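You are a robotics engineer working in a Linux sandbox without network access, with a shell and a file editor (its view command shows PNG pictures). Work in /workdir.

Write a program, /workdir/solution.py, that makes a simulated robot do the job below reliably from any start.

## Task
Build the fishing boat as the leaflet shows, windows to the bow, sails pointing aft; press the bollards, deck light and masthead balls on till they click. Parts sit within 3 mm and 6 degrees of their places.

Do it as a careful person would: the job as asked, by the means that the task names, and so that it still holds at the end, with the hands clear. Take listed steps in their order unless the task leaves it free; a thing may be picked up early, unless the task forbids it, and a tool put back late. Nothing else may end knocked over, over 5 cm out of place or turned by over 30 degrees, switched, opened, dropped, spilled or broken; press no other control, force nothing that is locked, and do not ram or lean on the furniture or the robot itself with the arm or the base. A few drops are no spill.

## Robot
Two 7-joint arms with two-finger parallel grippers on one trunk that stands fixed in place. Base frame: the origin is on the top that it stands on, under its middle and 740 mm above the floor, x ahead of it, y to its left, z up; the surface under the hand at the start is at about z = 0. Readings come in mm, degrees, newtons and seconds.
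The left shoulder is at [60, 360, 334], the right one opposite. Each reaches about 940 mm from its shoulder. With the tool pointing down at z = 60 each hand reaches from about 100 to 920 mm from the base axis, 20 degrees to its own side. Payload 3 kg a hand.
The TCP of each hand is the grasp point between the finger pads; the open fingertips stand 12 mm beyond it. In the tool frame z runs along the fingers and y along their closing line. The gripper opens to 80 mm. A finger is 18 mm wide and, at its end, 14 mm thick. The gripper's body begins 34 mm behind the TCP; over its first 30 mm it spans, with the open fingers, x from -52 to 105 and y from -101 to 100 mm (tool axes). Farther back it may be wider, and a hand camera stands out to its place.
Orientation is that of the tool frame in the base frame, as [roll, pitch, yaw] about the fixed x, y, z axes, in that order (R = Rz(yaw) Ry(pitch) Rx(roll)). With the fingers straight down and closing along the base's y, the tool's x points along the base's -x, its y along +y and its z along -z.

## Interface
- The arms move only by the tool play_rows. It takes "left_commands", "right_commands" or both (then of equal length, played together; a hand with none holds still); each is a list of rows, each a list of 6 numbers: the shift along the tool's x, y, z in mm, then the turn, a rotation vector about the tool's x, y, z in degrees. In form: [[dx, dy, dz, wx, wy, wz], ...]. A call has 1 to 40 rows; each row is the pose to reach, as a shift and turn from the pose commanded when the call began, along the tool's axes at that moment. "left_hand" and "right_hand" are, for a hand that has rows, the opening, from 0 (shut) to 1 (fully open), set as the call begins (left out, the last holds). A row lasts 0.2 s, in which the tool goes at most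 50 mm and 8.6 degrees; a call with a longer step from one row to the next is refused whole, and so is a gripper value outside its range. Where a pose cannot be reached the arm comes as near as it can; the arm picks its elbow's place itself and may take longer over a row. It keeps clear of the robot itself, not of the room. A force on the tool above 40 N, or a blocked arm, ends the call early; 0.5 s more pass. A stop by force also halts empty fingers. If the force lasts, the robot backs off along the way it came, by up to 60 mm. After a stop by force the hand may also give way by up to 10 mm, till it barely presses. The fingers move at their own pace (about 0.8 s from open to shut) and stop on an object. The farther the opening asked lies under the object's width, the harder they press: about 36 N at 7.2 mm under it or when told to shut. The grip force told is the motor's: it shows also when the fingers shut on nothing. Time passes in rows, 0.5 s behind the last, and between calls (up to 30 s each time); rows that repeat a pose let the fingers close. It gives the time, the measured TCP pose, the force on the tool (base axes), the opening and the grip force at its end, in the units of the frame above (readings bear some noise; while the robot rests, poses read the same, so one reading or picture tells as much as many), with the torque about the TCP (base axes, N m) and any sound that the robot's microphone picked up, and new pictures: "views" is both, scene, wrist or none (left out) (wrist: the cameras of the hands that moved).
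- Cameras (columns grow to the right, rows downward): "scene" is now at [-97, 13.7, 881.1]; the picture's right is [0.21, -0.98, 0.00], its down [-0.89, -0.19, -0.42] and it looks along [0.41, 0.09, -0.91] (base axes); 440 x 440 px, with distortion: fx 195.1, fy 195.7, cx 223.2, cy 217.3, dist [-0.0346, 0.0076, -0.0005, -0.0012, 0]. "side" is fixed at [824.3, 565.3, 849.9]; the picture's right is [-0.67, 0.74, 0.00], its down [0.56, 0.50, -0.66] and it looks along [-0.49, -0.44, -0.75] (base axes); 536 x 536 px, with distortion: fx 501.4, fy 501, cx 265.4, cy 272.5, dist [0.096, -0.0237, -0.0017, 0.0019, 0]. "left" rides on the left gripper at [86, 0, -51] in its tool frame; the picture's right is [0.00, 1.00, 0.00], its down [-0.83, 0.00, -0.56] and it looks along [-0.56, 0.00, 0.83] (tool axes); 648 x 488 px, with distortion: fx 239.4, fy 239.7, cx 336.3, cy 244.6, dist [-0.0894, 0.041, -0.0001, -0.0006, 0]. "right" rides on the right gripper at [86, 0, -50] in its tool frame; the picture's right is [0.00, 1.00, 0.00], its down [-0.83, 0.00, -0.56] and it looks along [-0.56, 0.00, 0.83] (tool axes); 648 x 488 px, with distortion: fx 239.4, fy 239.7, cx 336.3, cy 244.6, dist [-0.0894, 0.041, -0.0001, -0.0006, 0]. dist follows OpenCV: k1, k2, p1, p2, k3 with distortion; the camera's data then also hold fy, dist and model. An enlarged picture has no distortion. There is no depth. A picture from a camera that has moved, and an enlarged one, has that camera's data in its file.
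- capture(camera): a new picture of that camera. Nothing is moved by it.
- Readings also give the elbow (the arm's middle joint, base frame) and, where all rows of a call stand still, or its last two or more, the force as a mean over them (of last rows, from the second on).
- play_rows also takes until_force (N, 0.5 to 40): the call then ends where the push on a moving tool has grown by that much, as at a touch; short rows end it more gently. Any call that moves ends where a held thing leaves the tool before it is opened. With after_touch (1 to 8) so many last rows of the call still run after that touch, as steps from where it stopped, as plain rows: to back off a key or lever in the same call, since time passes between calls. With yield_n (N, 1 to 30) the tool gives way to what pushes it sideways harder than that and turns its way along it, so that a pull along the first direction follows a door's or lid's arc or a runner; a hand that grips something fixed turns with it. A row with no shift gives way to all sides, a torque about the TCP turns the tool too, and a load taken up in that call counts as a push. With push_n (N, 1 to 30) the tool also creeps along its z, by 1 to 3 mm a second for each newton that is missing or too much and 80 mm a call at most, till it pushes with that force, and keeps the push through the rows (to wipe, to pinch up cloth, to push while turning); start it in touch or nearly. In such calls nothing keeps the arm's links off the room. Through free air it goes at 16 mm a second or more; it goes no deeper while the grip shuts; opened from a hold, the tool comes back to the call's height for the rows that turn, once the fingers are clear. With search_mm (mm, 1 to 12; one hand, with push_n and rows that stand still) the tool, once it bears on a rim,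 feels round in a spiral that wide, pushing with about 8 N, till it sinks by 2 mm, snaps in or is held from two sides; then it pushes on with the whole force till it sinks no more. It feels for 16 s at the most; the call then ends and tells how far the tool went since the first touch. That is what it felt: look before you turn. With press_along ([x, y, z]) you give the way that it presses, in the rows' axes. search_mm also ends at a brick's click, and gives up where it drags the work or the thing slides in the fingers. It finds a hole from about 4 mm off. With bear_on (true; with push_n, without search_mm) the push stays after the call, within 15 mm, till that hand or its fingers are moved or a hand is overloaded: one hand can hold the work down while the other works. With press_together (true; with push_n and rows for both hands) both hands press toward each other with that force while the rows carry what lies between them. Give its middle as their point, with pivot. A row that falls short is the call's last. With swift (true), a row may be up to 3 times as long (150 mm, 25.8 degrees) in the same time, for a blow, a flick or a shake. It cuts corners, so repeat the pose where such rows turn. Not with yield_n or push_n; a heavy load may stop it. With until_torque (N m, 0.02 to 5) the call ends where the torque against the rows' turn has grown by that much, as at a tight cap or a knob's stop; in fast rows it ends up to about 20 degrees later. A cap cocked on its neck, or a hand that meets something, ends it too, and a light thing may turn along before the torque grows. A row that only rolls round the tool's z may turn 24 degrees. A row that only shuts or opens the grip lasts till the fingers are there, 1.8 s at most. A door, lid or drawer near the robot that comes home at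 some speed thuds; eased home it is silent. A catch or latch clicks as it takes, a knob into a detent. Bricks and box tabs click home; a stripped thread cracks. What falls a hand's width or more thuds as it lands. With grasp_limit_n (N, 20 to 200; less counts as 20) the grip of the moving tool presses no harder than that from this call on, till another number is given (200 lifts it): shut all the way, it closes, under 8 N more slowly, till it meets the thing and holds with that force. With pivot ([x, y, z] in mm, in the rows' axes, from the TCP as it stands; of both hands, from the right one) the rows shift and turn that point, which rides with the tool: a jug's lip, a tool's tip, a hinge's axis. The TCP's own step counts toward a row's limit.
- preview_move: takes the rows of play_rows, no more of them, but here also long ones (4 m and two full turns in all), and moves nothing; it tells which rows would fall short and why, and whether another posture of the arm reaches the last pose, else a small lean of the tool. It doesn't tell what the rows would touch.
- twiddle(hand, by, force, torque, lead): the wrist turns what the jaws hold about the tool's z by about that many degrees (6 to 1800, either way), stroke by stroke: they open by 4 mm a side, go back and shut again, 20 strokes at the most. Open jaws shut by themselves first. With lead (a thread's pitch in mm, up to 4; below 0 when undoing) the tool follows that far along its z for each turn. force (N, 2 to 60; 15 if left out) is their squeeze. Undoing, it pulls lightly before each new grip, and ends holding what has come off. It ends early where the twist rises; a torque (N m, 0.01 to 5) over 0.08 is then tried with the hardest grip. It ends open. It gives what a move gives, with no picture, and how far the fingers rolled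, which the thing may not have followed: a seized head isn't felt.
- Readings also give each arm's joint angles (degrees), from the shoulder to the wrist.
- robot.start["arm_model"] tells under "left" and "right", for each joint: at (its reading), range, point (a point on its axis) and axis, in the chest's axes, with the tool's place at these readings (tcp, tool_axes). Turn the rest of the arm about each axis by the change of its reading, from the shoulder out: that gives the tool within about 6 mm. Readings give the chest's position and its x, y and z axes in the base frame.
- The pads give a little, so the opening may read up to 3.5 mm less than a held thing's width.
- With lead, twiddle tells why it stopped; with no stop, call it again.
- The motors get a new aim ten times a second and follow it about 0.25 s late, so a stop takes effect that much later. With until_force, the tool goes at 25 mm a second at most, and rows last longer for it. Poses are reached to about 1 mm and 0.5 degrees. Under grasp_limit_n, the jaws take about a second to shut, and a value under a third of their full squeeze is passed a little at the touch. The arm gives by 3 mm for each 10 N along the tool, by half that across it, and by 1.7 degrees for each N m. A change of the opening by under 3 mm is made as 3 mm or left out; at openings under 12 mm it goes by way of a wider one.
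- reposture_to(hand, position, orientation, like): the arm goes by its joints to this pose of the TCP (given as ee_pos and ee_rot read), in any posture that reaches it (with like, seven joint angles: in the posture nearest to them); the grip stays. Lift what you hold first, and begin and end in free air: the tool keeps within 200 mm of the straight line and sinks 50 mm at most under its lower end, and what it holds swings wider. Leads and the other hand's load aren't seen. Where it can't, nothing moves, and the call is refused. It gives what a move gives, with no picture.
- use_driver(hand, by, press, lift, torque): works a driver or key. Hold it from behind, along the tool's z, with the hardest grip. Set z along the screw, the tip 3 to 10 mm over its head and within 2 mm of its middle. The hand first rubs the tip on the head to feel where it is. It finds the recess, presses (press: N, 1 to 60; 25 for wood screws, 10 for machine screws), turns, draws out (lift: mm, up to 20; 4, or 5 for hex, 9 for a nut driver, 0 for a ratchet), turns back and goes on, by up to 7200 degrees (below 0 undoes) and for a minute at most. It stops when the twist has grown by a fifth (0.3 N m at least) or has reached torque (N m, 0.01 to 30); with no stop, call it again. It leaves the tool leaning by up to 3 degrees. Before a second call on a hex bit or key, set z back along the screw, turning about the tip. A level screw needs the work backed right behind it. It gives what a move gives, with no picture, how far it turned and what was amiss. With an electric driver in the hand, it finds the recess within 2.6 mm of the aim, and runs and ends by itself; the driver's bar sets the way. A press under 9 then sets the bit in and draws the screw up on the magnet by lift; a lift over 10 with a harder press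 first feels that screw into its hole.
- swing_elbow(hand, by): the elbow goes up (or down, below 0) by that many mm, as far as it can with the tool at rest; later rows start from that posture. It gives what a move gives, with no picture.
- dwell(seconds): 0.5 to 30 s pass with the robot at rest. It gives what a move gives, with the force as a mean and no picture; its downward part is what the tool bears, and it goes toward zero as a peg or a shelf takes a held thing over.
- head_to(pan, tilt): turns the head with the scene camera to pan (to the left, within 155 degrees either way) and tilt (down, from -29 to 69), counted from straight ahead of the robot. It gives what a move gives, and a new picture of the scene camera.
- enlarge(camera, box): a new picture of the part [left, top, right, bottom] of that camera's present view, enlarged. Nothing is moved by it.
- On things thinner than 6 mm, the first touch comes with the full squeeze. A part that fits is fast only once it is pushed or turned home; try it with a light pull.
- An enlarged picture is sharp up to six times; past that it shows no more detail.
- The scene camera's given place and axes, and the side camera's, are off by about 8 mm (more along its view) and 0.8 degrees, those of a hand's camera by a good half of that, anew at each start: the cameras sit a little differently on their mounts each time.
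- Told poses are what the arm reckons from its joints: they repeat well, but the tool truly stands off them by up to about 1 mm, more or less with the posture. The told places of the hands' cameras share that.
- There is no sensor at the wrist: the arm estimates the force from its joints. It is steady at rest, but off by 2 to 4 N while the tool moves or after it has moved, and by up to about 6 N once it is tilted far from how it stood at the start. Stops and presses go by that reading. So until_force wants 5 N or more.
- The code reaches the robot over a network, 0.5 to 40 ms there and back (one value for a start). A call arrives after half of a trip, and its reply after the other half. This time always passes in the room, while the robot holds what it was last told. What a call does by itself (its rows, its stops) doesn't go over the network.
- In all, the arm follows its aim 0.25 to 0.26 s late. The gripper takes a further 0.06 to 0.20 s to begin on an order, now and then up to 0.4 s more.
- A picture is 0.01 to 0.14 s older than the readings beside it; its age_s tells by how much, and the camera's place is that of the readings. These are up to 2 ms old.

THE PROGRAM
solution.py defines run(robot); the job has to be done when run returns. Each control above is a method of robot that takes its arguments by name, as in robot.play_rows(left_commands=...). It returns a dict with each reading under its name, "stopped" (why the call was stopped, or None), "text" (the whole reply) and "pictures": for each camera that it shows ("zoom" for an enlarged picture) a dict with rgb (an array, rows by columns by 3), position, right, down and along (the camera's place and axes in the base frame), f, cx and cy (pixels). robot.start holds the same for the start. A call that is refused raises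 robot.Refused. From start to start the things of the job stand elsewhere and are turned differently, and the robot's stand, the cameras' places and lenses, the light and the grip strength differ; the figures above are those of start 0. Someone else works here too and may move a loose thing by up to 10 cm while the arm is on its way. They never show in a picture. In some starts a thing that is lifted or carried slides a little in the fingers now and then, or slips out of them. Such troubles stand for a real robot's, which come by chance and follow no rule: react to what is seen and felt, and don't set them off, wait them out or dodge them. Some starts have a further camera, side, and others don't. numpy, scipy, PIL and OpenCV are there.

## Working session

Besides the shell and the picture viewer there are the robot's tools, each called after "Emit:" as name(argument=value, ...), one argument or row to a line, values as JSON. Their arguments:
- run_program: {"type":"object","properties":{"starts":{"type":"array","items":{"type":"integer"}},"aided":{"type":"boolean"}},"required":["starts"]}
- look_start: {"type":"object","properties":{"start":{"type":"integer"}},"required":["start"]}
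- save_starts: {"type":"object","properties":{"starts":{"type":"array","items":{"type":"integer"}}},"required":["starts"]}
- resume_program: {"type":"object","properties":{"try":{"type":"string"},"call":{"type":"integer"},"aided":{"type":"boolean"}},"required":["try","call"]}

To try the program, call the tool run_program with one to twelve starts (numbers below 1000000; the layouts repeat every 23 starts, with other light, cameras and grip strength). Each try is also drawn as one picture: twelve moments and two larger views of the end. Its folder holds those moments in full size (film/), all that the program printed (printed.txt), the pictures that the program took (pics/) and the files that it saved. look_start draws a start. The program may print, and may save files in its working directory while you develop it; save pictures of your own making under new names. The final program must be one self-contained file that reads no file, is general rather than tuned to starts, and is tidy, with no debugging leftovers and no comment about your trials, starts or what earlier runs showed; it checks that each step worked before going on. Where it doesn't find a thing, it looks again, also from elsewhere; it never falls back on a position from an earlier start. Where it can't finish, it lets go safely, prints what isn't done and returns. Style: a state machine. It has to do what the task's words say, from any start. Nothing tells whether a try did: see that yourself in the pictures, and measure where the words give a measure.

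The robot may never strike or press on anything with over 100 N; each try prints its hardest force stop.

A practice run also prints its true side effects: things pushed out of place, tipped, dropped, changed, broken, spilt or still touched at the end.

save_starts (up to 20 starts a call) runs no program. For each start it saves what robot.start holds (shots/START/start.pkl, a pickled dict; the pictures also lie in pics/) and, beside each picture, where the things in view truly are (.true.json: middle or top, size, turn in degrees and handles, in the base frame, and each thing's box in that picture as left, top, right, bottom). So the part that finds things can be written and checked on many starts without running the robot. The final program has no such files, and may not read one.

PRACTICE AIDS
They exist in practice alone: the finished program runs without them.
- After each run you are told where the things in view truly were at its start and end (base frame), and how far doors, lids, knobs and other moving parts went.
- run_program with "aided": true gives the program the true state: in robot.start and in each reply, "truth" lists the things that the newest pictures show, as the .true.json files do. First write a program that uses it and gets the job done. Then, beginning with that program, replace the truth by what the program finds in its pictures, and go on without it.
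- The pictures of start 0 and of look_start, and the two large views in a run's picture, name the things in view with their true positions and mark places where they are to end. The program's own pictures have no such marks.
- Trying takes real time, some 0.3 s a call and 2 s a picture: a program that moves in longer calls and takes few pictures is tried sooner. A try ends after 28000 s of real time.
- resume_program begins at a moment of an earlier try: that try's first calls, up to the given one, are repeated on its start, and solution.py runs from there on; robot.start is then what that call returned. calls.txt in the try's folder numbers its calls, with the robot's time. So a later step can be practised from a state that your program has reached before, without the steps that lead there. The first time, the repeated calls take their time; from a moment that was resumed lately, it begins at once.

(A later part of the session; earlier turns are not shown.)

```bash
cd /workdir; cat > src/g_plan.py <<'E'

# ---------------------------------------------------------------- choosing hand, grip and postures

APPROACH = 70.0         # an empty hand comes and goes along its fingers, this far
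HOVER = 25.0            # a held part waits this high over its peg
PICK_PLAY, RELEASE_PLAY = 12.0, 7.0     # how much wider than the part the fingers open
TILTS = (0, 15, -15, 28, -28, 40, -40, 50, -50, 62, -62, 75, -75, 90, -90, 105)


@dataclass
class Reach:
    """A tool pose that an arm can take, with the posture from which it goes there in a straight line."""

    arm: Arm
    cost: float
    index: int
    pose: np.ndarray
    posture: np.ndarray


@dataclass
class Transfer:
    """How to take a part from where it is to a target. `grip` is the tool's pose in the part's axes."""

    cost: float
    grip: np.ndarray
    width: float
    pick: Reach
    place: Reach
    idle: np.ndarray


def likenesses(kind):
    """The turns that leave a part looking the same."""
    return np.array([frame(yaw=yaw) for yaw in np.arange(0, 360, kind.period or 15)])


def moved(poses, shifts):
    out = poses.copy()
    out[:, :3, 3] += shifts
    return out


def slant(poses):
    """How far from straight down the fingers point."""
    return np.degrees(np.arccos(np.clip(-poses[..., 2, 2], -1, 1)))


def awkwardness(arm, q):
    tight = np.maximum(25 - np.minimum(q - arm.low, arm.high - q), 0)
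    return (np.sum(tight ** 2, -1) / 200 + np.maximum(60 - q[..., 3], 0) / 6
            + np.abs(q[..., 2]) / 45 + np.abs(q[..., 4]) / 70)


class Planner:
    """Finds reaches and transfers that keep clear of the world and of postures that the robot has turned down."""

    def __init__(self, world):
        self.world = world
        self.refused = {arm: np.zeros((0, 7)) for arm in world.arms}

    def refuse(self, reach):
        self.refused[reach.arm] = np.vstack([self.refused[reach.arm], reach.posture])

    def rests(self, arm):
        """Postures with the hand drawn up out of the way, the best first."""
        q = np.array([(turn, lean, 0, 105, 0, 75 - lean, -45) for turn in (0, -40, 25, -80, 50)
                      for lean in (-45, -25, -5)], float)
        bulk = arm.spheres[arm.spheres[:, 0] > 1]
        return q[self.world.room(arm.centres(q, bulk), bulk[:, 4] + bulk[:, 5]).min(1) >= TRAVEL_ROOM]

    def hand_costs(self, arm, poses, lines, opening, skip):
        """For each tool pose, what its lack of room costs; infinite if the hand can't get in or out."""
        room = self.world.hand_room(arm, poses, opening, skip)
        cost = np.where(room >= 0, 0.0, np.inf)
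        for line in lines:
            for share in np.linspace(0, 1, 2 + int(np.linalg.norm(line[0]) / 14))[1:]:
                alive = np.flatnonzero(np.isfinite(cost))
                if len(alive):
                    room = self.world.hand_room(arm, moved(poses[alive], share * line[alive]), opening, skip)
                    cost[alive] = np.maximum(cost[alive], np.where(room >= 0, 0.4 * (8 - room), np.inf))
        return cost

    def reach(self, arm, poses, costs, lines, opening, skip=(), idle=None, near=None, limit=np.inf):
        """The cheapest of the tool poses from which the arm can follow each of the lines (shifts of the tool).

        The Reach holds the posture at the far end of the first line.
        """
        lines = [np.broadcast_to(line, (len(poses), 3)) for line in lines]
        usable = np.flatnonzero(costs < limit)
        index, q = arm.postures(poses[usable])
        index = usable[index]
        near = self.world.postures[arm] if near is None else near
        cost = costs[index] + awkwardness(arm, q) + np.abs(q - near).max(1) / 120
        tried = np.unique(index)
        if len(tried):
            extra = np.zeros(len(poses))
            extra[tried] = self.hand_costs(arm, poses[tried], [line[tried] for line in lines], opening, skip)
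            cost += extra[index]
        order = np.flatnonzero((cost < limit) & (arm.slack(q) > 5))
        order = order[np.argsort(cost[order])]
        order = np.r_[order[:24], order[24::1 + len(order) // 400]]
        spheres = arm.spheres[arm.spheres[:, 4] > 15]
        for chunk in np.split(order, range(24, len(order), 100)):
            room = self.world.arm_room(arm, q[chunk], spheres, skip, idle) if len(chunk) else np.zeros(0)
            chunk, room = chunk[room >= 0], room[room >= 0]
            ends = []
            for line in lines:
                at = q[chunk]
                for share in np.linspace(0, 1, 2 + int(np.linalg.norm(line[0]) / 30))[1:] if len(chunk) else ():
                    ahead = arm.follow(at, moved(poses[index[chunk]], share * line[index[chunk]]))
                    smooth = (np.abs(ahead - at).max(1) < 16) & (arm.slack(ahead) > 4)
                    at = np.where(smooth[:, None], ahead, at)
                    room = np.minimum(room, np.where(smooth, self.world.arm_room(arm, at, spheres, skip, idle), -1))
                ends.append(at)
            ends = ends[0] if ends else q[chunk]
            fresh = np.all(np.abs(ends[:, None] - self.refused[arm]).max(2) > 20, 1)
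            total = np.where((room >= 0) & fresh, cost[chunk] + 0.15 * (TRAVEL_ROOM - room), np.inf)
            if np.isfinite(total).any():
                best = total.argmin()
                return Reach(arm, total[best], index[chunk[best]], poses[index[chunk[best]]], ends[best])
        return None

    def viewpoint(self, arm, point, distance, slants=(10, 25, 40), skip=(), side=None):
        """A reach from which the hand's camera has the point in free view; `side` is the way to look from."""
        sight = CAMERA_MOUNT[:3, 3] + distance * CAMERA_MOUNT[:3, :3] @ unit([0, -0.1, 1])
        options = grid(np.array(slants, float), np.arange(0.0, 360, 20))
        poses = np.array([tool_pose(point, yaw, 28 - angle) @ frame(-sight) for angle, yaw in options])
        eyes = (poses @ CAMERA_MOUNT)[:, :3, 3]
        costs = np.abs(options[:, 0] - slants[0]) / 15
        if side is not None:
            costs += 4 * (1 - unit((eyes - point)[:, :2]) @ unit(side))
        for k, eye in enumerate(eyes):
            if self.world.hidden(eye, np.array([point], float), 6, skip)[0]:
                costs[k] += 10
        costs += TRAVEL_ROOM - self.world.hand_room(arm, poses, 80)
        return self.reach(arm, poses, costs, [], 80)

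    @staticmethod
    def grips(kind, source):
        """The ways to grip a part that lies at `source`, cheapest first: (cost, grip, width, tool poses)."""
        floor = carry(source, kind.shape.corners)[:, 2].min()
        turned = source @ likenesses(kind)
        found = []
        for (side, width), (rank, hold), offset, tilt, turn in itertools.product(
                enumerate(kind.widths), enumerate(kind.holds), kind.offsets, TILTS, range(0, int(kind.period) or 1, 180)):
            if turn and kind.period < 360:
                continue
            across = frame([0, 0, 0], 90 * side + turn) @ frame([offset, 0, 0])
            grip = across @ tool_pose([0, 0, hold], 0, tilt) @ frame([0, 0, -4])
            tools = turned @ grip
            level = (np.abs(tools[:, 2, 1]) < 0.1) & (slant(tools) < 92)
            if not level.any():
                continue
            first = np.flatnonzero(level)[np.argmin(slant(tools[level]))]
            lowest = carry(tools[first], [(x, 0, z) for x in (-9, 9) for z in (-5, FINGERTIP)])[:, 2].min()
            grip = frame(turned[first, 2, :3] * max(0.0, floor + 1.6 - lowest)) @ grip
            heights = np.arange(*kind.grippable, 0.5)
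            on_pad = carry(inverse(grip) @ across, heights[:, None] * UP)
            overlap = 0.5 * np.sum((np.abs(on_pad[:, 0]) < 8) & (on_pad[:, 2] > -4.5) & (on_pad[:, 2] < 11))
            if overlap >= 5:
                level &= slant(tools) < slant(tools[first]) + 10
                cost = (0.7 * rank + 0.3 * side + abs(offset) / 12 + max(0, 9 - overlap) / 2
                        + slant(tools[first]) / 9 + abs(tilt) / 30)
                found.append((cost, grip, width, (turned @ grip)[level]))
        return sorted(found, key=lambda option: option[0])

    def placing(self, arm, part, grip, width, targets, idle=None, near=None, limit=np.inf):
        """The best reach that puts the gripped part on one of the targets: (cost, pose, height of the way down)."""
        turns_ = likenesses(part.kind)
        poses = np.concatenate([pose @ turns_ @ grip for _, pose, _ in targets])
        costs = np.repeat([float(cost) for cost, _, _ in targets], len(turns_))
        costs[slant(poses) > 95] = np.inf
        down = np.repeat([height * UP for _, _, height in targets], len(turns_), 0)
        return self.reach(arm, poses, costs, [down, -APPROACH * poses[:, :3, 2]], width + RELEASE_PLAY, [part],
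                          idle, near, limit)

    def transfer(self, part, lift, targets, arms=None):
        """The cheapest way to lift the part that high and bring it to one of the targets, or None."""
        best = None
        options = self.grips(part.kind, part.pose)
        for choice in range(4):
            for cost, grip, width, tools in options:
                for arm in arms or self.world.arms:
                    rests = self.rests(self.world.other(arm))[::3]
                    spare = (best.cost if best else np.inf) - cost - 2 * choice
                    if choice >= len(rests) or spare < 1.5:
                        continue
                    pick = self.reach(arm, tools, np.zeros(len(tools)), [-APPROACH * tools[:, :3, 2], lift * UP],
                                      width + PICK_PLAY, [part], rests[choice], limit=spare)
                    place = pick and self.placing(arm, part, grip, width, targets, rests[choice], pick.posture,
                                                  spare - pick.cost)
                    if place and pick.cost + place.cost < spare:
                        best = Transfer(cost + 2 * choice + pick.cost + place.cost, grip, width, pick, place,
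                                        rests[choice])
            if best and best.cost < 16:
                break
        return best
E
cat > src/h_hand.py <<'E'

# ---------------------------------------------------------------- moving and looking


class Blocked(Exception):
    """A move could not be planned, was refused, or did not arrive."""


class Hand:
    """One arm with its gripper and camera. Every reply of the robot keeps the world's postures up to date."""

    def __init__(self, robot, world, arm):
        self.robot, self.world, self.arm, self.name = robot, world, arm, arm.name
        self.correction = np.eye(4)     # from the camera's pose as told to its true one
        self.load = None                # the part held
        self.grip = None                # the tool's pose in that part's axes
        self.note(robot.start)
        self.mount = inverse(self.pose) @ View(robot.start["pictures"][self.name]).told
        self.lens = robot.start["pictures"][self.name]

    def note(self, reply):
        self.reply = reply
        turn = Rotation.from_euler("xyz", reply[f"{self.name}_ee_rot"], degrees=True)
        self.pose = frame(reply[f"{self.name}_ee_pos"], rotation=turn.as_matrix())
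        self.world.postures[self.arm] = np.array(reply[f"{self.name}_joint angles"], float)
        self.world.openings[self.arm] = float(reply[f"{self.name}_grip_width"])
        if self.load:
            self.load.put(self.pose @ inverse(self.grip))
        return reply

    @property
    def opening(self):
        return self.world.openings[self.arm]

    def call(self, control, **arguments):
        try:
            return getattr(self.robot, control)(**arguments)
        except self.robot.Refused as refusal:
            raise Blocked(str(refusal)) from refusal

    def spheres(self):
        """The arm with what it holds."""
        spheres = self.arm.body_spheres(self.opening)
        if not self.load:
            return spheres
        points = carry(inverse(self.grip), self.load.shape.surface(16))
        return np.concatenate([spheres, [(TOOL, *point, 1, 0) for point in points]])

    def travel(self, posture):
        """Goes to a posture along a route that keeps clear of the world."""
        if np.abs(posture - self.world.postures[self.arm]).max() < 1:
            return
        route = find_route(self.world, self.arm, posture, self.spheres(), [self.load])
        if route is None:
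            raise Blocked(f"no free way for the {self.name} arm")
        for goal in route:
            start = self.world.postures[self.arm]
            for q in np.linspace(start, goal, 2 + int(np.abs(goal - start)[:6].max() / 50))[1:]:
                pose = self.arm.tool(q)
                reply = self.note(self.call(
                    "reposture_to", hand=self.name, position=pose[:3, 3].tolist(), like=q.tolist(),
                    orientation=Rotation.from_matrix(pose[:3, :3]).as_euler("xyz", degrees=True).tolist()))
                if gap(self.pose, pose) > 8:
                    raise Blocked(f"the {self.name} arm stopped on its way: {reply['stopped']}")

    def rows(self, goal, step):
        way = inverse(self.pose) @ goal
        whole = np.r_[way[:3, 3], spin_of(way)]
        count = math.ceil(max(np.linalg.norm(whole[:3]) / step, np.linalg.norm(whole[3:]) / 6, 1))
        return np.linspace(0, whole, min(count, 40) + 1)[1:].tolist()

    def play(self, rows, opening=None, **options):
        options[f"{self.name}_commands"] = rows
        if opening is not None:
            options[f"{self.name}_hand"] = float(np.clip(opening / 80, 0, 1))
        return self.note(self.call("play_rows", **options))

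    def glide(self, goal, step=20.0, opening=None, **options):
        """Goes in a straight line, `step` mm a row; tells whether it arrived."""
        self.play(self.rows(goal, step), opening, **options)
        return gap(self.pose, goal) < 2

    def can_glide(self, goal):
        reply = self.call("preview_move", **{f"{self.name}_commands": self.rows(goal, 20)})
        return f"{self.name} hand would fall short" not in reply

    def set_opening(self, opening):
        if abs(opening - self.opening) > 1.5:
            self.play([[0.0] * 6], opening)

    def look(self, point=None, radius=None):
        """A picture: the camera's whole view, or the part of it within the radius of a base-frame point."""
        if point is None:
            picture = self.call("capture", camera=self.name)["pictures"][self.name]
        else:
            whole = View(self.lens)
            whole.pose = self.pose @ self.mount @ self.correction
            pixels = whole.project(point + radius * np.r_[np.eye(3), -np.eye(3)])
            size = whole.size * np.clip(np.max(np.ptp(pixels, axis=0) / whole.size), 1 / 6, 1)
            corner = np.clip((pixels.min(0) + pixels.max(0) - size) / 2, 0, whole.size - size)
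            box = np.r_[corner, corner + size].round().astype(int).tolist()
            picture = self.call("enlarge", camera=self.name, box=box)["pictures"]["zoom"]
        view = View(picture, self.correction)
        view.tool = view.told @ inverse(self.mount)
        view.hand = [(PALM, view.tool), *((FINGER, view.tool @ pose) for pose in finger_poses(self.opening))]
        return view
E
cat > build.py <<'E'
import glob,sys
src=[ '/workdir/src/head.py']+sorted(glob.glob('/workdir/src/[a-z]_*.py'))
def text(extra=()): return '\n'.join(open(f).read().rstrip('\n')+'\n' for f in src+list(extra))
if __name__=='__main__':
    open('/workdir/solution.py','w').write(text(sys.argv[1:]))
E
cat > dev/lib.py <<'E'
import sys,pickle,json,glob,time,types
sys.path.insert(0,'/workdir')
import build
from mont import mont
exec(compile(build.text(),'/workdir/solution.py','exec'))
np.set_printoptions(precision=1,suppress=True,linewidth=200)
def start_of(s): return pickle.load(open(f'/workdir/shots/{s}/start.pkl','rb'))
def truth_of(s):
    T={}
    for f in sorted(glob.glob(f'/workdir/shots/{s}/pics/*.true.json')):
        for t in json.load(open(f))['things']: T[(t['name'],tuple(t['centre']))]=t
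    return list(T.values())
def draw(view,items,scale=1):
    im=cv2.resize(view.rgb[:,:,::-1],None,fx=scale,fy=scale,interpolation=cv2.INTER_CUBIC).copy()
    for shape,pose in items:
        s=Sight(view,shape,inverse(view.pose)@pose,3000)
        if not len(s.points): continue
        off,cl=s.edges(2)
        for p,o,c in zip(s.pixels,off,cl):
            cv2.circle(im,tuple(np.round(((p+.5)*scale-.5)*8).astype(int)),6,(0,255,0) if abs(o)<1.3 and c>.4 else (255,0,255),-1,cv2.LINE_AA,3)
    return im
E
cat > dev/t8.py <<'E'
from lib import *
st=start_of(0); W=World(st)
for a in W.arms: W.postures[a]=np.array(st[a.name+'_joint angles']); W.openings[a]=80
print(CAMERA_MOUNT)
W.table=np.array([[-100,-550],[770,650.]])
P=Planner(W)
for a in W.arms:
    print(P.rests(a), a.tool(P.rests(a)[0])[:3,3], len(a.body_spheres(80)))
    print(W.arm_room(a,W.postures[a],a.body_spheres(80)),W.arm_room(a,P.rests(a),a.body_spheres(80)))
a=W.arms[0]
for q in ([11.7, 8.0, -7.3, 164.9, 160.6, 15.1, 21.6],[16,0,-11,150,100,40,23],[0,0,0,160,0,20,0],[0,0,0,90,0,120,0],[0,0,0,90,0,150,0],[0,0,0,90,0,175,0],[0,0,0,90,0,175,90],[0,0,0,90,0,-30,0]):
    print(q,W.arm_room(a,np.array(q,float),a.body_spheres(80)))
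E
cd dev; python3 t8.py
```

```text
[[  0.   -0.8  -0.6  86. ]
 [  1.    0.    0.    0. ]
 [  0.   -0.6   0.8 -51. ]
 [  0.    0.    0.    1. ]]
[[  0. -45.   0. 105.   0. 120. -45.]
 [  0. -25.   0. 105.   0. 100. -45.]
 [  0.  -5.   0. 105.   0.  80. -45.]
 [-40. -45.   0. 105.   0. 120. -45.]
 [-40. -25.   0. 105.   0. 100. -45.]
 [-40.  -5.   0. 105.   0.  80. -45.]
 [ 25. -45.   0. 105.   0. 120. -45.]
 [ 25. -25.   0. 105.   0. 100. -45.]
 [ 25.  -5.   0. 105.   0.  80. -45.]
 [-80. -45.   0. 105.   0. 120. -45.]
 [-80. -25.   0. 105.   0. 100. -45.]
 [-80.  -5.   0. 105.   0.  80. -45.]
 [ 50. -45.   0. 105.   0. 120. -45.]
 [ 50. -25.   0. 105.   0. 100. -45.]
 [ 50.  -5.   0. 105.   0.  80. -45.]] [ 274.2 -360.   672.2] 199
[20.] [20. 20. 20. 20. 20. 20. 20. 20. 20. 20. 20. 20. 20. 20. 20.]
[[  0. -45.   0. 105.   0. 120. -45.]
 [  0. -25.   0. 105.   0. 100. -45.]
 [  0.  -5.   0. 105.   0.  80. -45.]
 [-40. -45.   0. 105.   0. 120. -45.]
 [ 25. -45.   0. 105.   0. 120. -45.]
 [ 25. -25.   0. 105.   0. 100. -45.]
 [ 25.  -5.   0. 105.   0.  80. -45.]
 [ 50. -45.   0. 105.   0. 120. -45.]
 [ 50. -25.   0. 105.   0. 100. -45.]
 [ 50.  -5.   0. 105.   0.  80. -45.]] [274.2 360.  672.2] 199
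[-14.4] [ 20.   20.   20.   20.   20.   20.  -10.5  20.   -1.6 -74.4]
[11.7, 8.0, -7.3, 164.9, 160.6, 15.1, 21.6] [20.]
[16, 0, -11, 150, 100, 40, 23] [20.]
[0, 0, 0, 160, 0, 20, 0] [20.]
[0, 0, 0, 90, 0, 120, 0] [20.]
[0, 0, 0, 90, 0, 150, 0] [20.]
[0, 0, 0, 90, 0, 175, 0] [-14.3]
[0, 0, 0, 90, 0, 175, 90] [-15.8]
[0, 0, 0, 90, 0, -30, 0] [20.]
```

```bash
cd /workdir && ls -la . src dev runs && wc -l src/*.py && cat src/head.py src/a_geometry.py src/b_shapes.py
```

```text
.:
total 64
drwxr-xr-x  9 agent agent  4096 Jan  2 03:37 .
drwxr-xr-x 22 root  root   4096 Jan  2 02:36 ..
-rw-r--r--  1 agent agent   275 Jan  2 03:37 build.py
drwxr-xr-x  2 agent agent  4096 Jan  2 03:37 dev
-rw-r--r--  1 agent agent   643 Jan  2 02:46 mont.py
drwxr-xr-x  2 agent agent  4096 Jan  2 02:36 pics
drwxr-xr-x  8 agent agent  4096 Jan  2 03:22 runs
drwxr-xr-x 28 agent agent  4096 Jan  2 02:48 shots
-rw-r--r--  1 agent agent 18702 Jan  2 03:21 solution.py
drwxr-xr-x  2 agent agent  4096 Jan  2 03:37 src
drwxr-xr-x  3 agent agent  4096 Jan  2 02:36 start0
drwxr-xr-x  2 agent agent  4096 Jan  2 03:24 v

dev:
total 108
drwxr-xr-x 2 agent agent 4096 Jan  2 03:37 .
drwxr-xr-x 9 agent agent 4096 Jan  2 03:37 ..
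-rw-r--r-- 1 agent agent 2273 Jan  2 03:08 cal0.py
-rw-r--r-- 1 agent agent  176 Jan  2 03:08 cal0_right.npy
-rw-r--r-- 1 agent agent 1060 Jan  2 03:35 g_fing.py
-rw-r--r-- 1 agent agent 1383 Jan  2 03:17 g_hull.py
-rw-r--r-- 1 agent agent 1292 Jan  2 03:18 g_out.py
-rw-r--r-- 1 agent agent 2835 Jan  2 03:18 g_parts.py
-rw-r--r-- 1 agent agent 2022 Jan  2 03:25 g_parts2.py
-rw-r--r-- 1 agent agent 2392 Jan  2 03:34 geo.py
-rw-r--r-- 1 agent agent  993 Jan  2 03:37 lib.py
-rw-r--r-- 1 agent agent 1088 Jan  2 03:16 off.py
-rw-r--r-- 1 agent agent 2136 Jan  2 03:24 t1.py
-rw-r--r-- 1 agent agent 1307 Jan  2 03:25 t2.py
-rw-r--r-- 1 agent agent  896 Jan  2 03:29 t3.py
-rw-r--r-- 1 agent agent 2626 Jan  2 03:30 t4.py
-rw-r--r-- 1 agent agent  631 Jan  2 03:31 t5.py
-rw-r--r-- 1 agent agent 1020 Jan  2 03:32 t6.py
-rw-r--r-- 1 agent agent  331 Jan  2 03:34 t7.py
-rw-r--r-- 1 agent agent  675 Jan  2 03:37 t8.py
-rw-r--r-- 1 agent agent  652 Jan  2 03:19 t_table.py
-rw-r--r-- 1 agent agent 1170 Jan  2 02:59 x1.py
-rw-r--r-- 1 agent agent 1747 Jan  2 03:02 x2.py
-rw-r--r-- 1 agent agent 2043 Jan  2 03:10 x3.py
-rw-r--r-- 1 agent agent 2691 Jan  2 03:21 x4.py
-rw-r--r-- 1 agent agent 4721 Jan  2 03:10 x_lib.py

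runs:
total 32
drwxr-xr-x 8 agent agent 4096 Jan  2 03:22 .
drwxr-xr-x 9 agent agent 4096 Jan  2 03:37 ..
drwxr-xr-x 4 agent agent 4096 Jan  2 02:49 003_start0
drwxr-xr-x 4 agent agent 4096 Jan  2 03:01 004_start0
drwxr-xr-x 4 agent agent 4096 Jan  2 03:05 005_start0
drwxr-xr-x 4 agent agent 4096 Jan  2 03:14 006_start0
drwxr-xr-x 4 agent agent 4096 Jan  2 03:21 007_start0
drwxr-xr-x 4 agent agent 4096 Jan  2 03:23 008_start0

src:
total 84
drwxr-xr-x 2 agent agent  4096 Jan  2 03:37 .
drwxr-xr-x 9 agent agent  4096 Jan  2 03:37 ..
-rw-r--r-- 1 agent agent  2112 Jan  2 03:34 a_geometry.py
-rw-r--r-- 1 agent agent  6222 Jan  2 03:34 b_shapes.py
-rw-r--r-- 1 agent agent  8151 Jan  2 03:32 c_vision.py
-rw-r--r-- 1 agent agent  7284 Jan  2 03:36 d_kit.py
-rw-r--r-- 1 agent agent  8403 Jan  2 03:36 e_arm.py
-rw-r--r-- 1 agent agent  9055 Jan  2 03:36 f_world.py
-rw-r--r-- 1 agent agent 10130 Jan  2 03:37 g_plan.py
-rw-r--r-- 1 agent agent  5116 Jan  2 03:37 h_hand.py
-rw-r--r-- 1 agent agent   729 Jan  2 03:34 head.py
   74 src/a_geometry.py
  123 src/b_shapes.py
  164 src/c_vision.py
  129 src/d_kit.py
  158 src/e_arm.py
  181 src/f_world.py
  198 src/g_plan.py
  106 src/h_hand.py
   20 src/head.py
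 1153 total
"""Builds the toy fishing boat with two arms.

Every part is a small solid model. The hand cameras find the parts by colour, and measure them by fitting the
models' edges to the pictures. A planner picks hand, grip and postures that keep clear of everything seen. A state
machine (Builder) takes the parts in the leaflet's order and checks each one before it goes on.
Units: mm, degrees, newtons. Poses are 4x4 matrices in the robot's base frame.
"""

import enum
import functools
import itertools
import math
from dataclasses import dataclass, field

import cv2
import numpy as np
from scipy import ndimage
from scipy.sparse.csgraph import dijkstra
from scipy.spatial import cKDTree
from scipy.spatial.transform import Rotation
# ---------------------------------------------------------------- geometry

UP = np.array([0.0, 0.0, 1.0])


def frame(xyz=(0, 0, 0), yaw=0.0, rotation=None):
    """A 4x4 pose from a position and a yaw in degrees, or a rotation matrix."""
    pose = np.eye(4)
    c, s = math.cos(math.radians(yaw)), math.sin(math.radians(yaw))
    pose[:3, :3] = [[c, -s, 0], [s, c, 0], [0, 0, 1]] if rotation is None else rotation
    pose[:3, 3] = xyz
    return pose


def spin(degrees):
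    """The rotation matrix of a rotation vector."""
    return Rotation.from_rotvec(degrees, degrees=True).as_matrix()


def spin_of(rotation):
    """The rotation vector of a rotation matrix or pose."""
    return Rotation.from_matrix(rotation[:3, :3]).as_rotvec(degrees=True)


def nudge(six):
    """The pose made of a shift and a rotation vector."""
    return frame(six[:3], rotation=spin(six[3:6]))


def shifted(pose, by):
    """The pose moved along the base axes."""
    return frame(by) @ pose


def inverse(pose):
    return frame(-pose[:3, 3] @ pose[:3, :3], rotation=pose[:3, :3].T)


def carry(pose, points):
    """Points taken from a pose's own axes into its parent's."""
    return np.asarray(points, float) @ pose[:3, :3].T + pose[:3, 3]


def unit(vectors):
    vectors = np.asarray(vectors, float)
    return vectors / np.maximum(np.linalg.norm(vectors, axis=-1, keepdims=True), 1e-9)


def wrap(degrees, period=360.0):
    return (degrees + period / 2) % period - period / 2


def yaw_of(pose):
    return math.degrees(math.atan2(pose[1, 0], pose[0, 0]))


def lean_of(pose):
    """The angle between a pose's z axis and the vertical."""
    return math.degrees(math.acos(np.clip(pose[2, 2], -1, 1)))


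def gap(a, b):
    """The distance between the origins of two poses."""
    return float(np.linalg.norm(a[:3, 3] - b[:3, 3]))


def grid(*axes):
    return np.stack(np.meshgrid(*axes, indexing="ij"), -1).reshape(-1, len(axes))


def span(reach, step):
    """Values from -reach to reach that include zero."""
    count = int(math.ceil(reach / step - 1e-9))
    return np.arange(-count, count + 1) * float(step)

# ---------------------------------------------------------------- solid models


def circle(radius, z, x=0.0, y=0.0, count=32):
    angle = np.arange(count) * 2 * math.pi / count
    return np.c_[x + radius * np.cos(angle), y + radius * np.sin(angle), np.full(count, float(z))]


def rectangle(length, width, z, x=0.0, y=0.0):
    return np.array([[x + a * length / 2, y + b * width / 2, z] for a, b in ((1, 1), (-1, 1), (-1, -1), (1, -1))])


def lathe(profile, x=0.0, y=0.0):
    """A convex solid of revolution, as a stack of rings, from (radius, z) pairs."""
    return np.array([circle(radius, z, x, y) for radius, z in profile])


def block(length, width, bottom, top, x=0.0, y=0.0):
    return np.array([rectangle(length, width, bottom, x, y), rectangle(length, width, top, x, y)])


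def prism(polygon, bottom, top):
    """An upright solid over a convex polygon of (x, y) corners."""
    return np.array([[[x, y, z] for x, y in polygon] for z in (bottom, top)], float)


def plate(polygon, near, far):
    """A solid between two values of y, over a convex polygon of (x, z) corners."""
    return prism(polygon, near, far)[..., [0, 2, 1]]


class Shape:
    """Convex solids, each a stack of rings, and closed lines (marks) drawn on them.

    Cameras look for the edges of the solids and for the marks; `plain` solids only hide things and take up room.
    """

    def __init__(self, solids=(), marks=(), plain=(), step=1.0, grain=2.5):
        self.solids = [*solids, *plain]
        self.grain = grain
        self.corners = np.concatenate([rings.reshape(-1, 3) for rings in self.solids])
        self.low, self.high = self.corners.min(0), self.corners.max(0)
        self.middle, self.radius = (self.low + self.high) / 2, np.linalg.norm(self.high - self.low) / 2
        self.planes = []
        edges = [self._add_solid(rings) for rings in self.solids][:len(solids)]
        edges += [(line, np.roll(line, -1, 0), 0 * line, 0 * line) for line in marks]
        if edges:
            start, end, face_a, face_b = (np.concatenate(column) for column in zip(*edges))
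            count = self.samples(np.linalg.norm(end - start, axis=1), step)
            edge = np.repeat(np.arange(len(start)), count)
            along = np.concatenate([(np.arange(n) + 0.5) / n for n in count])
            self.points = start[edge] + along[:, None] * (end - start)[edge]
            self.tangents = unit(end - start)[edge]
            self.face_a, self.face_b = face_a[edge], face_b[edge]
            self.crease = np.sum(self.face_a * self.face_b, 1) < math.cos(math.radians(40))

    @staticmethod
    def samples(lengths, step):
        return np.maximum(1, np.round(lengths / step)).astype(int)

    def _add_solid(self, rings):
        """Notes the solid's bounding planes; returns its edges, with the normals of the two faces at each."""
        ahead = np.roll(rings, -1, 1)
        middle = rings.mean((0, 1))
        sides = unit(np.cross(ahead[1:] - rings[:-1], rings[1:] - ahead[:-1]))
        sides *= np.sign(np.sum(sides * (rings[1:] - middle), -1, keepdims=True))
        cap = unit(np.cross(rings[0] - rings[0].mean(0), ahead[0] - rings[0].mean(0)).sum(0))
        cap = np.tile(cap * np.sign(cap @ (rings[-1, 0] - rings[0, 0])), (1, rings.shape[1], 1))
        normals = np.concatenate([sides.reshape(-1, 3), -cap[0, :1], cap[0, :1]])
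        corners = rings.reshape(-1, 3)
        radius = np.linalg.norm(corners - middle, axis=1).max()
        self.planes.append((normals, (corners @ normals.T).max(0), middle, radius))
        faces = np.concatenate([-cap, sides, cap])
        pairs = ((rings, rings[:-1]), (ahead, rings[1:]), (faces[:-1], np.roll(sides, 1, 1)), (faces[1:], sides))
        return [np.concatenate([a.reshape(-1, 3), b.reshape(-1, 3)]) for a, b in pairs]

    def outline(self, eye):
        """Indices of the edge points that are a rim or a crease from this eye (in the shape's axes)."""
        rays = eye - self.points
        a, b = np.sum(rays * self.face_a, 1), np.sum(rays * self.face_b, 1)
        return np.flatnonzero((a * b < 0) | (self.crease & (a >= 0) & (b >= 0)))

    def hides(self, eye, points, margin=-0.15):
        """Which points lie behind or inside the shape, grown by the margin."""
        hidden = np.zeros(len(points), bool)
        rays = eye - points
        directions = unit(rays)
        for normals, offsets, middle, radius in self.planes:
            along = directions @ (eye - middle)
            near = np.flatnonzero((np.sum((eye - middle) ** 2) - along ** 2 < (radius + abs(margin)) ** 2) & ~hidden)
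            if len(near):
                rate = rays[near] @ normals.T
                rate[np.abs(rate) < 1e-9] = 1e-9
                reach = (offsets + margin - points[near] @ normals.T) / rate
                enters = np.where(rate < 0, reach, 0).max(1).clip(0)
                hidden[near] = enters < np.where(rate > 0, reach, 1).min(1)
        return hidden

    def surface(self, spacing):
        """Points about that far apart on all faces."""
        found = []
        for rings in self.solids:
            ends = [np.tile(ring.mean(0), (1, len(ring), 1)) for ring in rings[[0, -1]]]
            stack = np.concatenate([ends[0], rings, ends[1]])
            for a, b in itertools.pairwise(stack):
                strips = np.linspace(a, b, 2 + int(np.linalg.norm(a - b, axis=1).max() / spacing))
                ahead = np.roll(strips, -1, 1)
                found.append(np.linspace(strips, ahead, 2 + int(np.abs(strips - ahead).max() / spacing)).reshape(-1, 3))
        found = np.concatenate(found)
        return found[np.unique(np.round(found / (0.7 * spacing)), axis=0, return_index=True)[1]]

    def _tree(self):
        return cKDTree(self.surface(self.grain))

    def distance(self, points, reach):
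        """From each point to the surface; infinite where that is beyond the point's reach."""
        out = np.full(len(points), np.inf)
        near = np.sum(np.maximum(np.abs(points - self.middle) - (self.high - self.middle), 0) ** 2, 1) < reach ** 2
        if near.any():
            out[near] = self._tree.query(points[near], distance_upper_bound=reach[near].max())[0]
        return out
```

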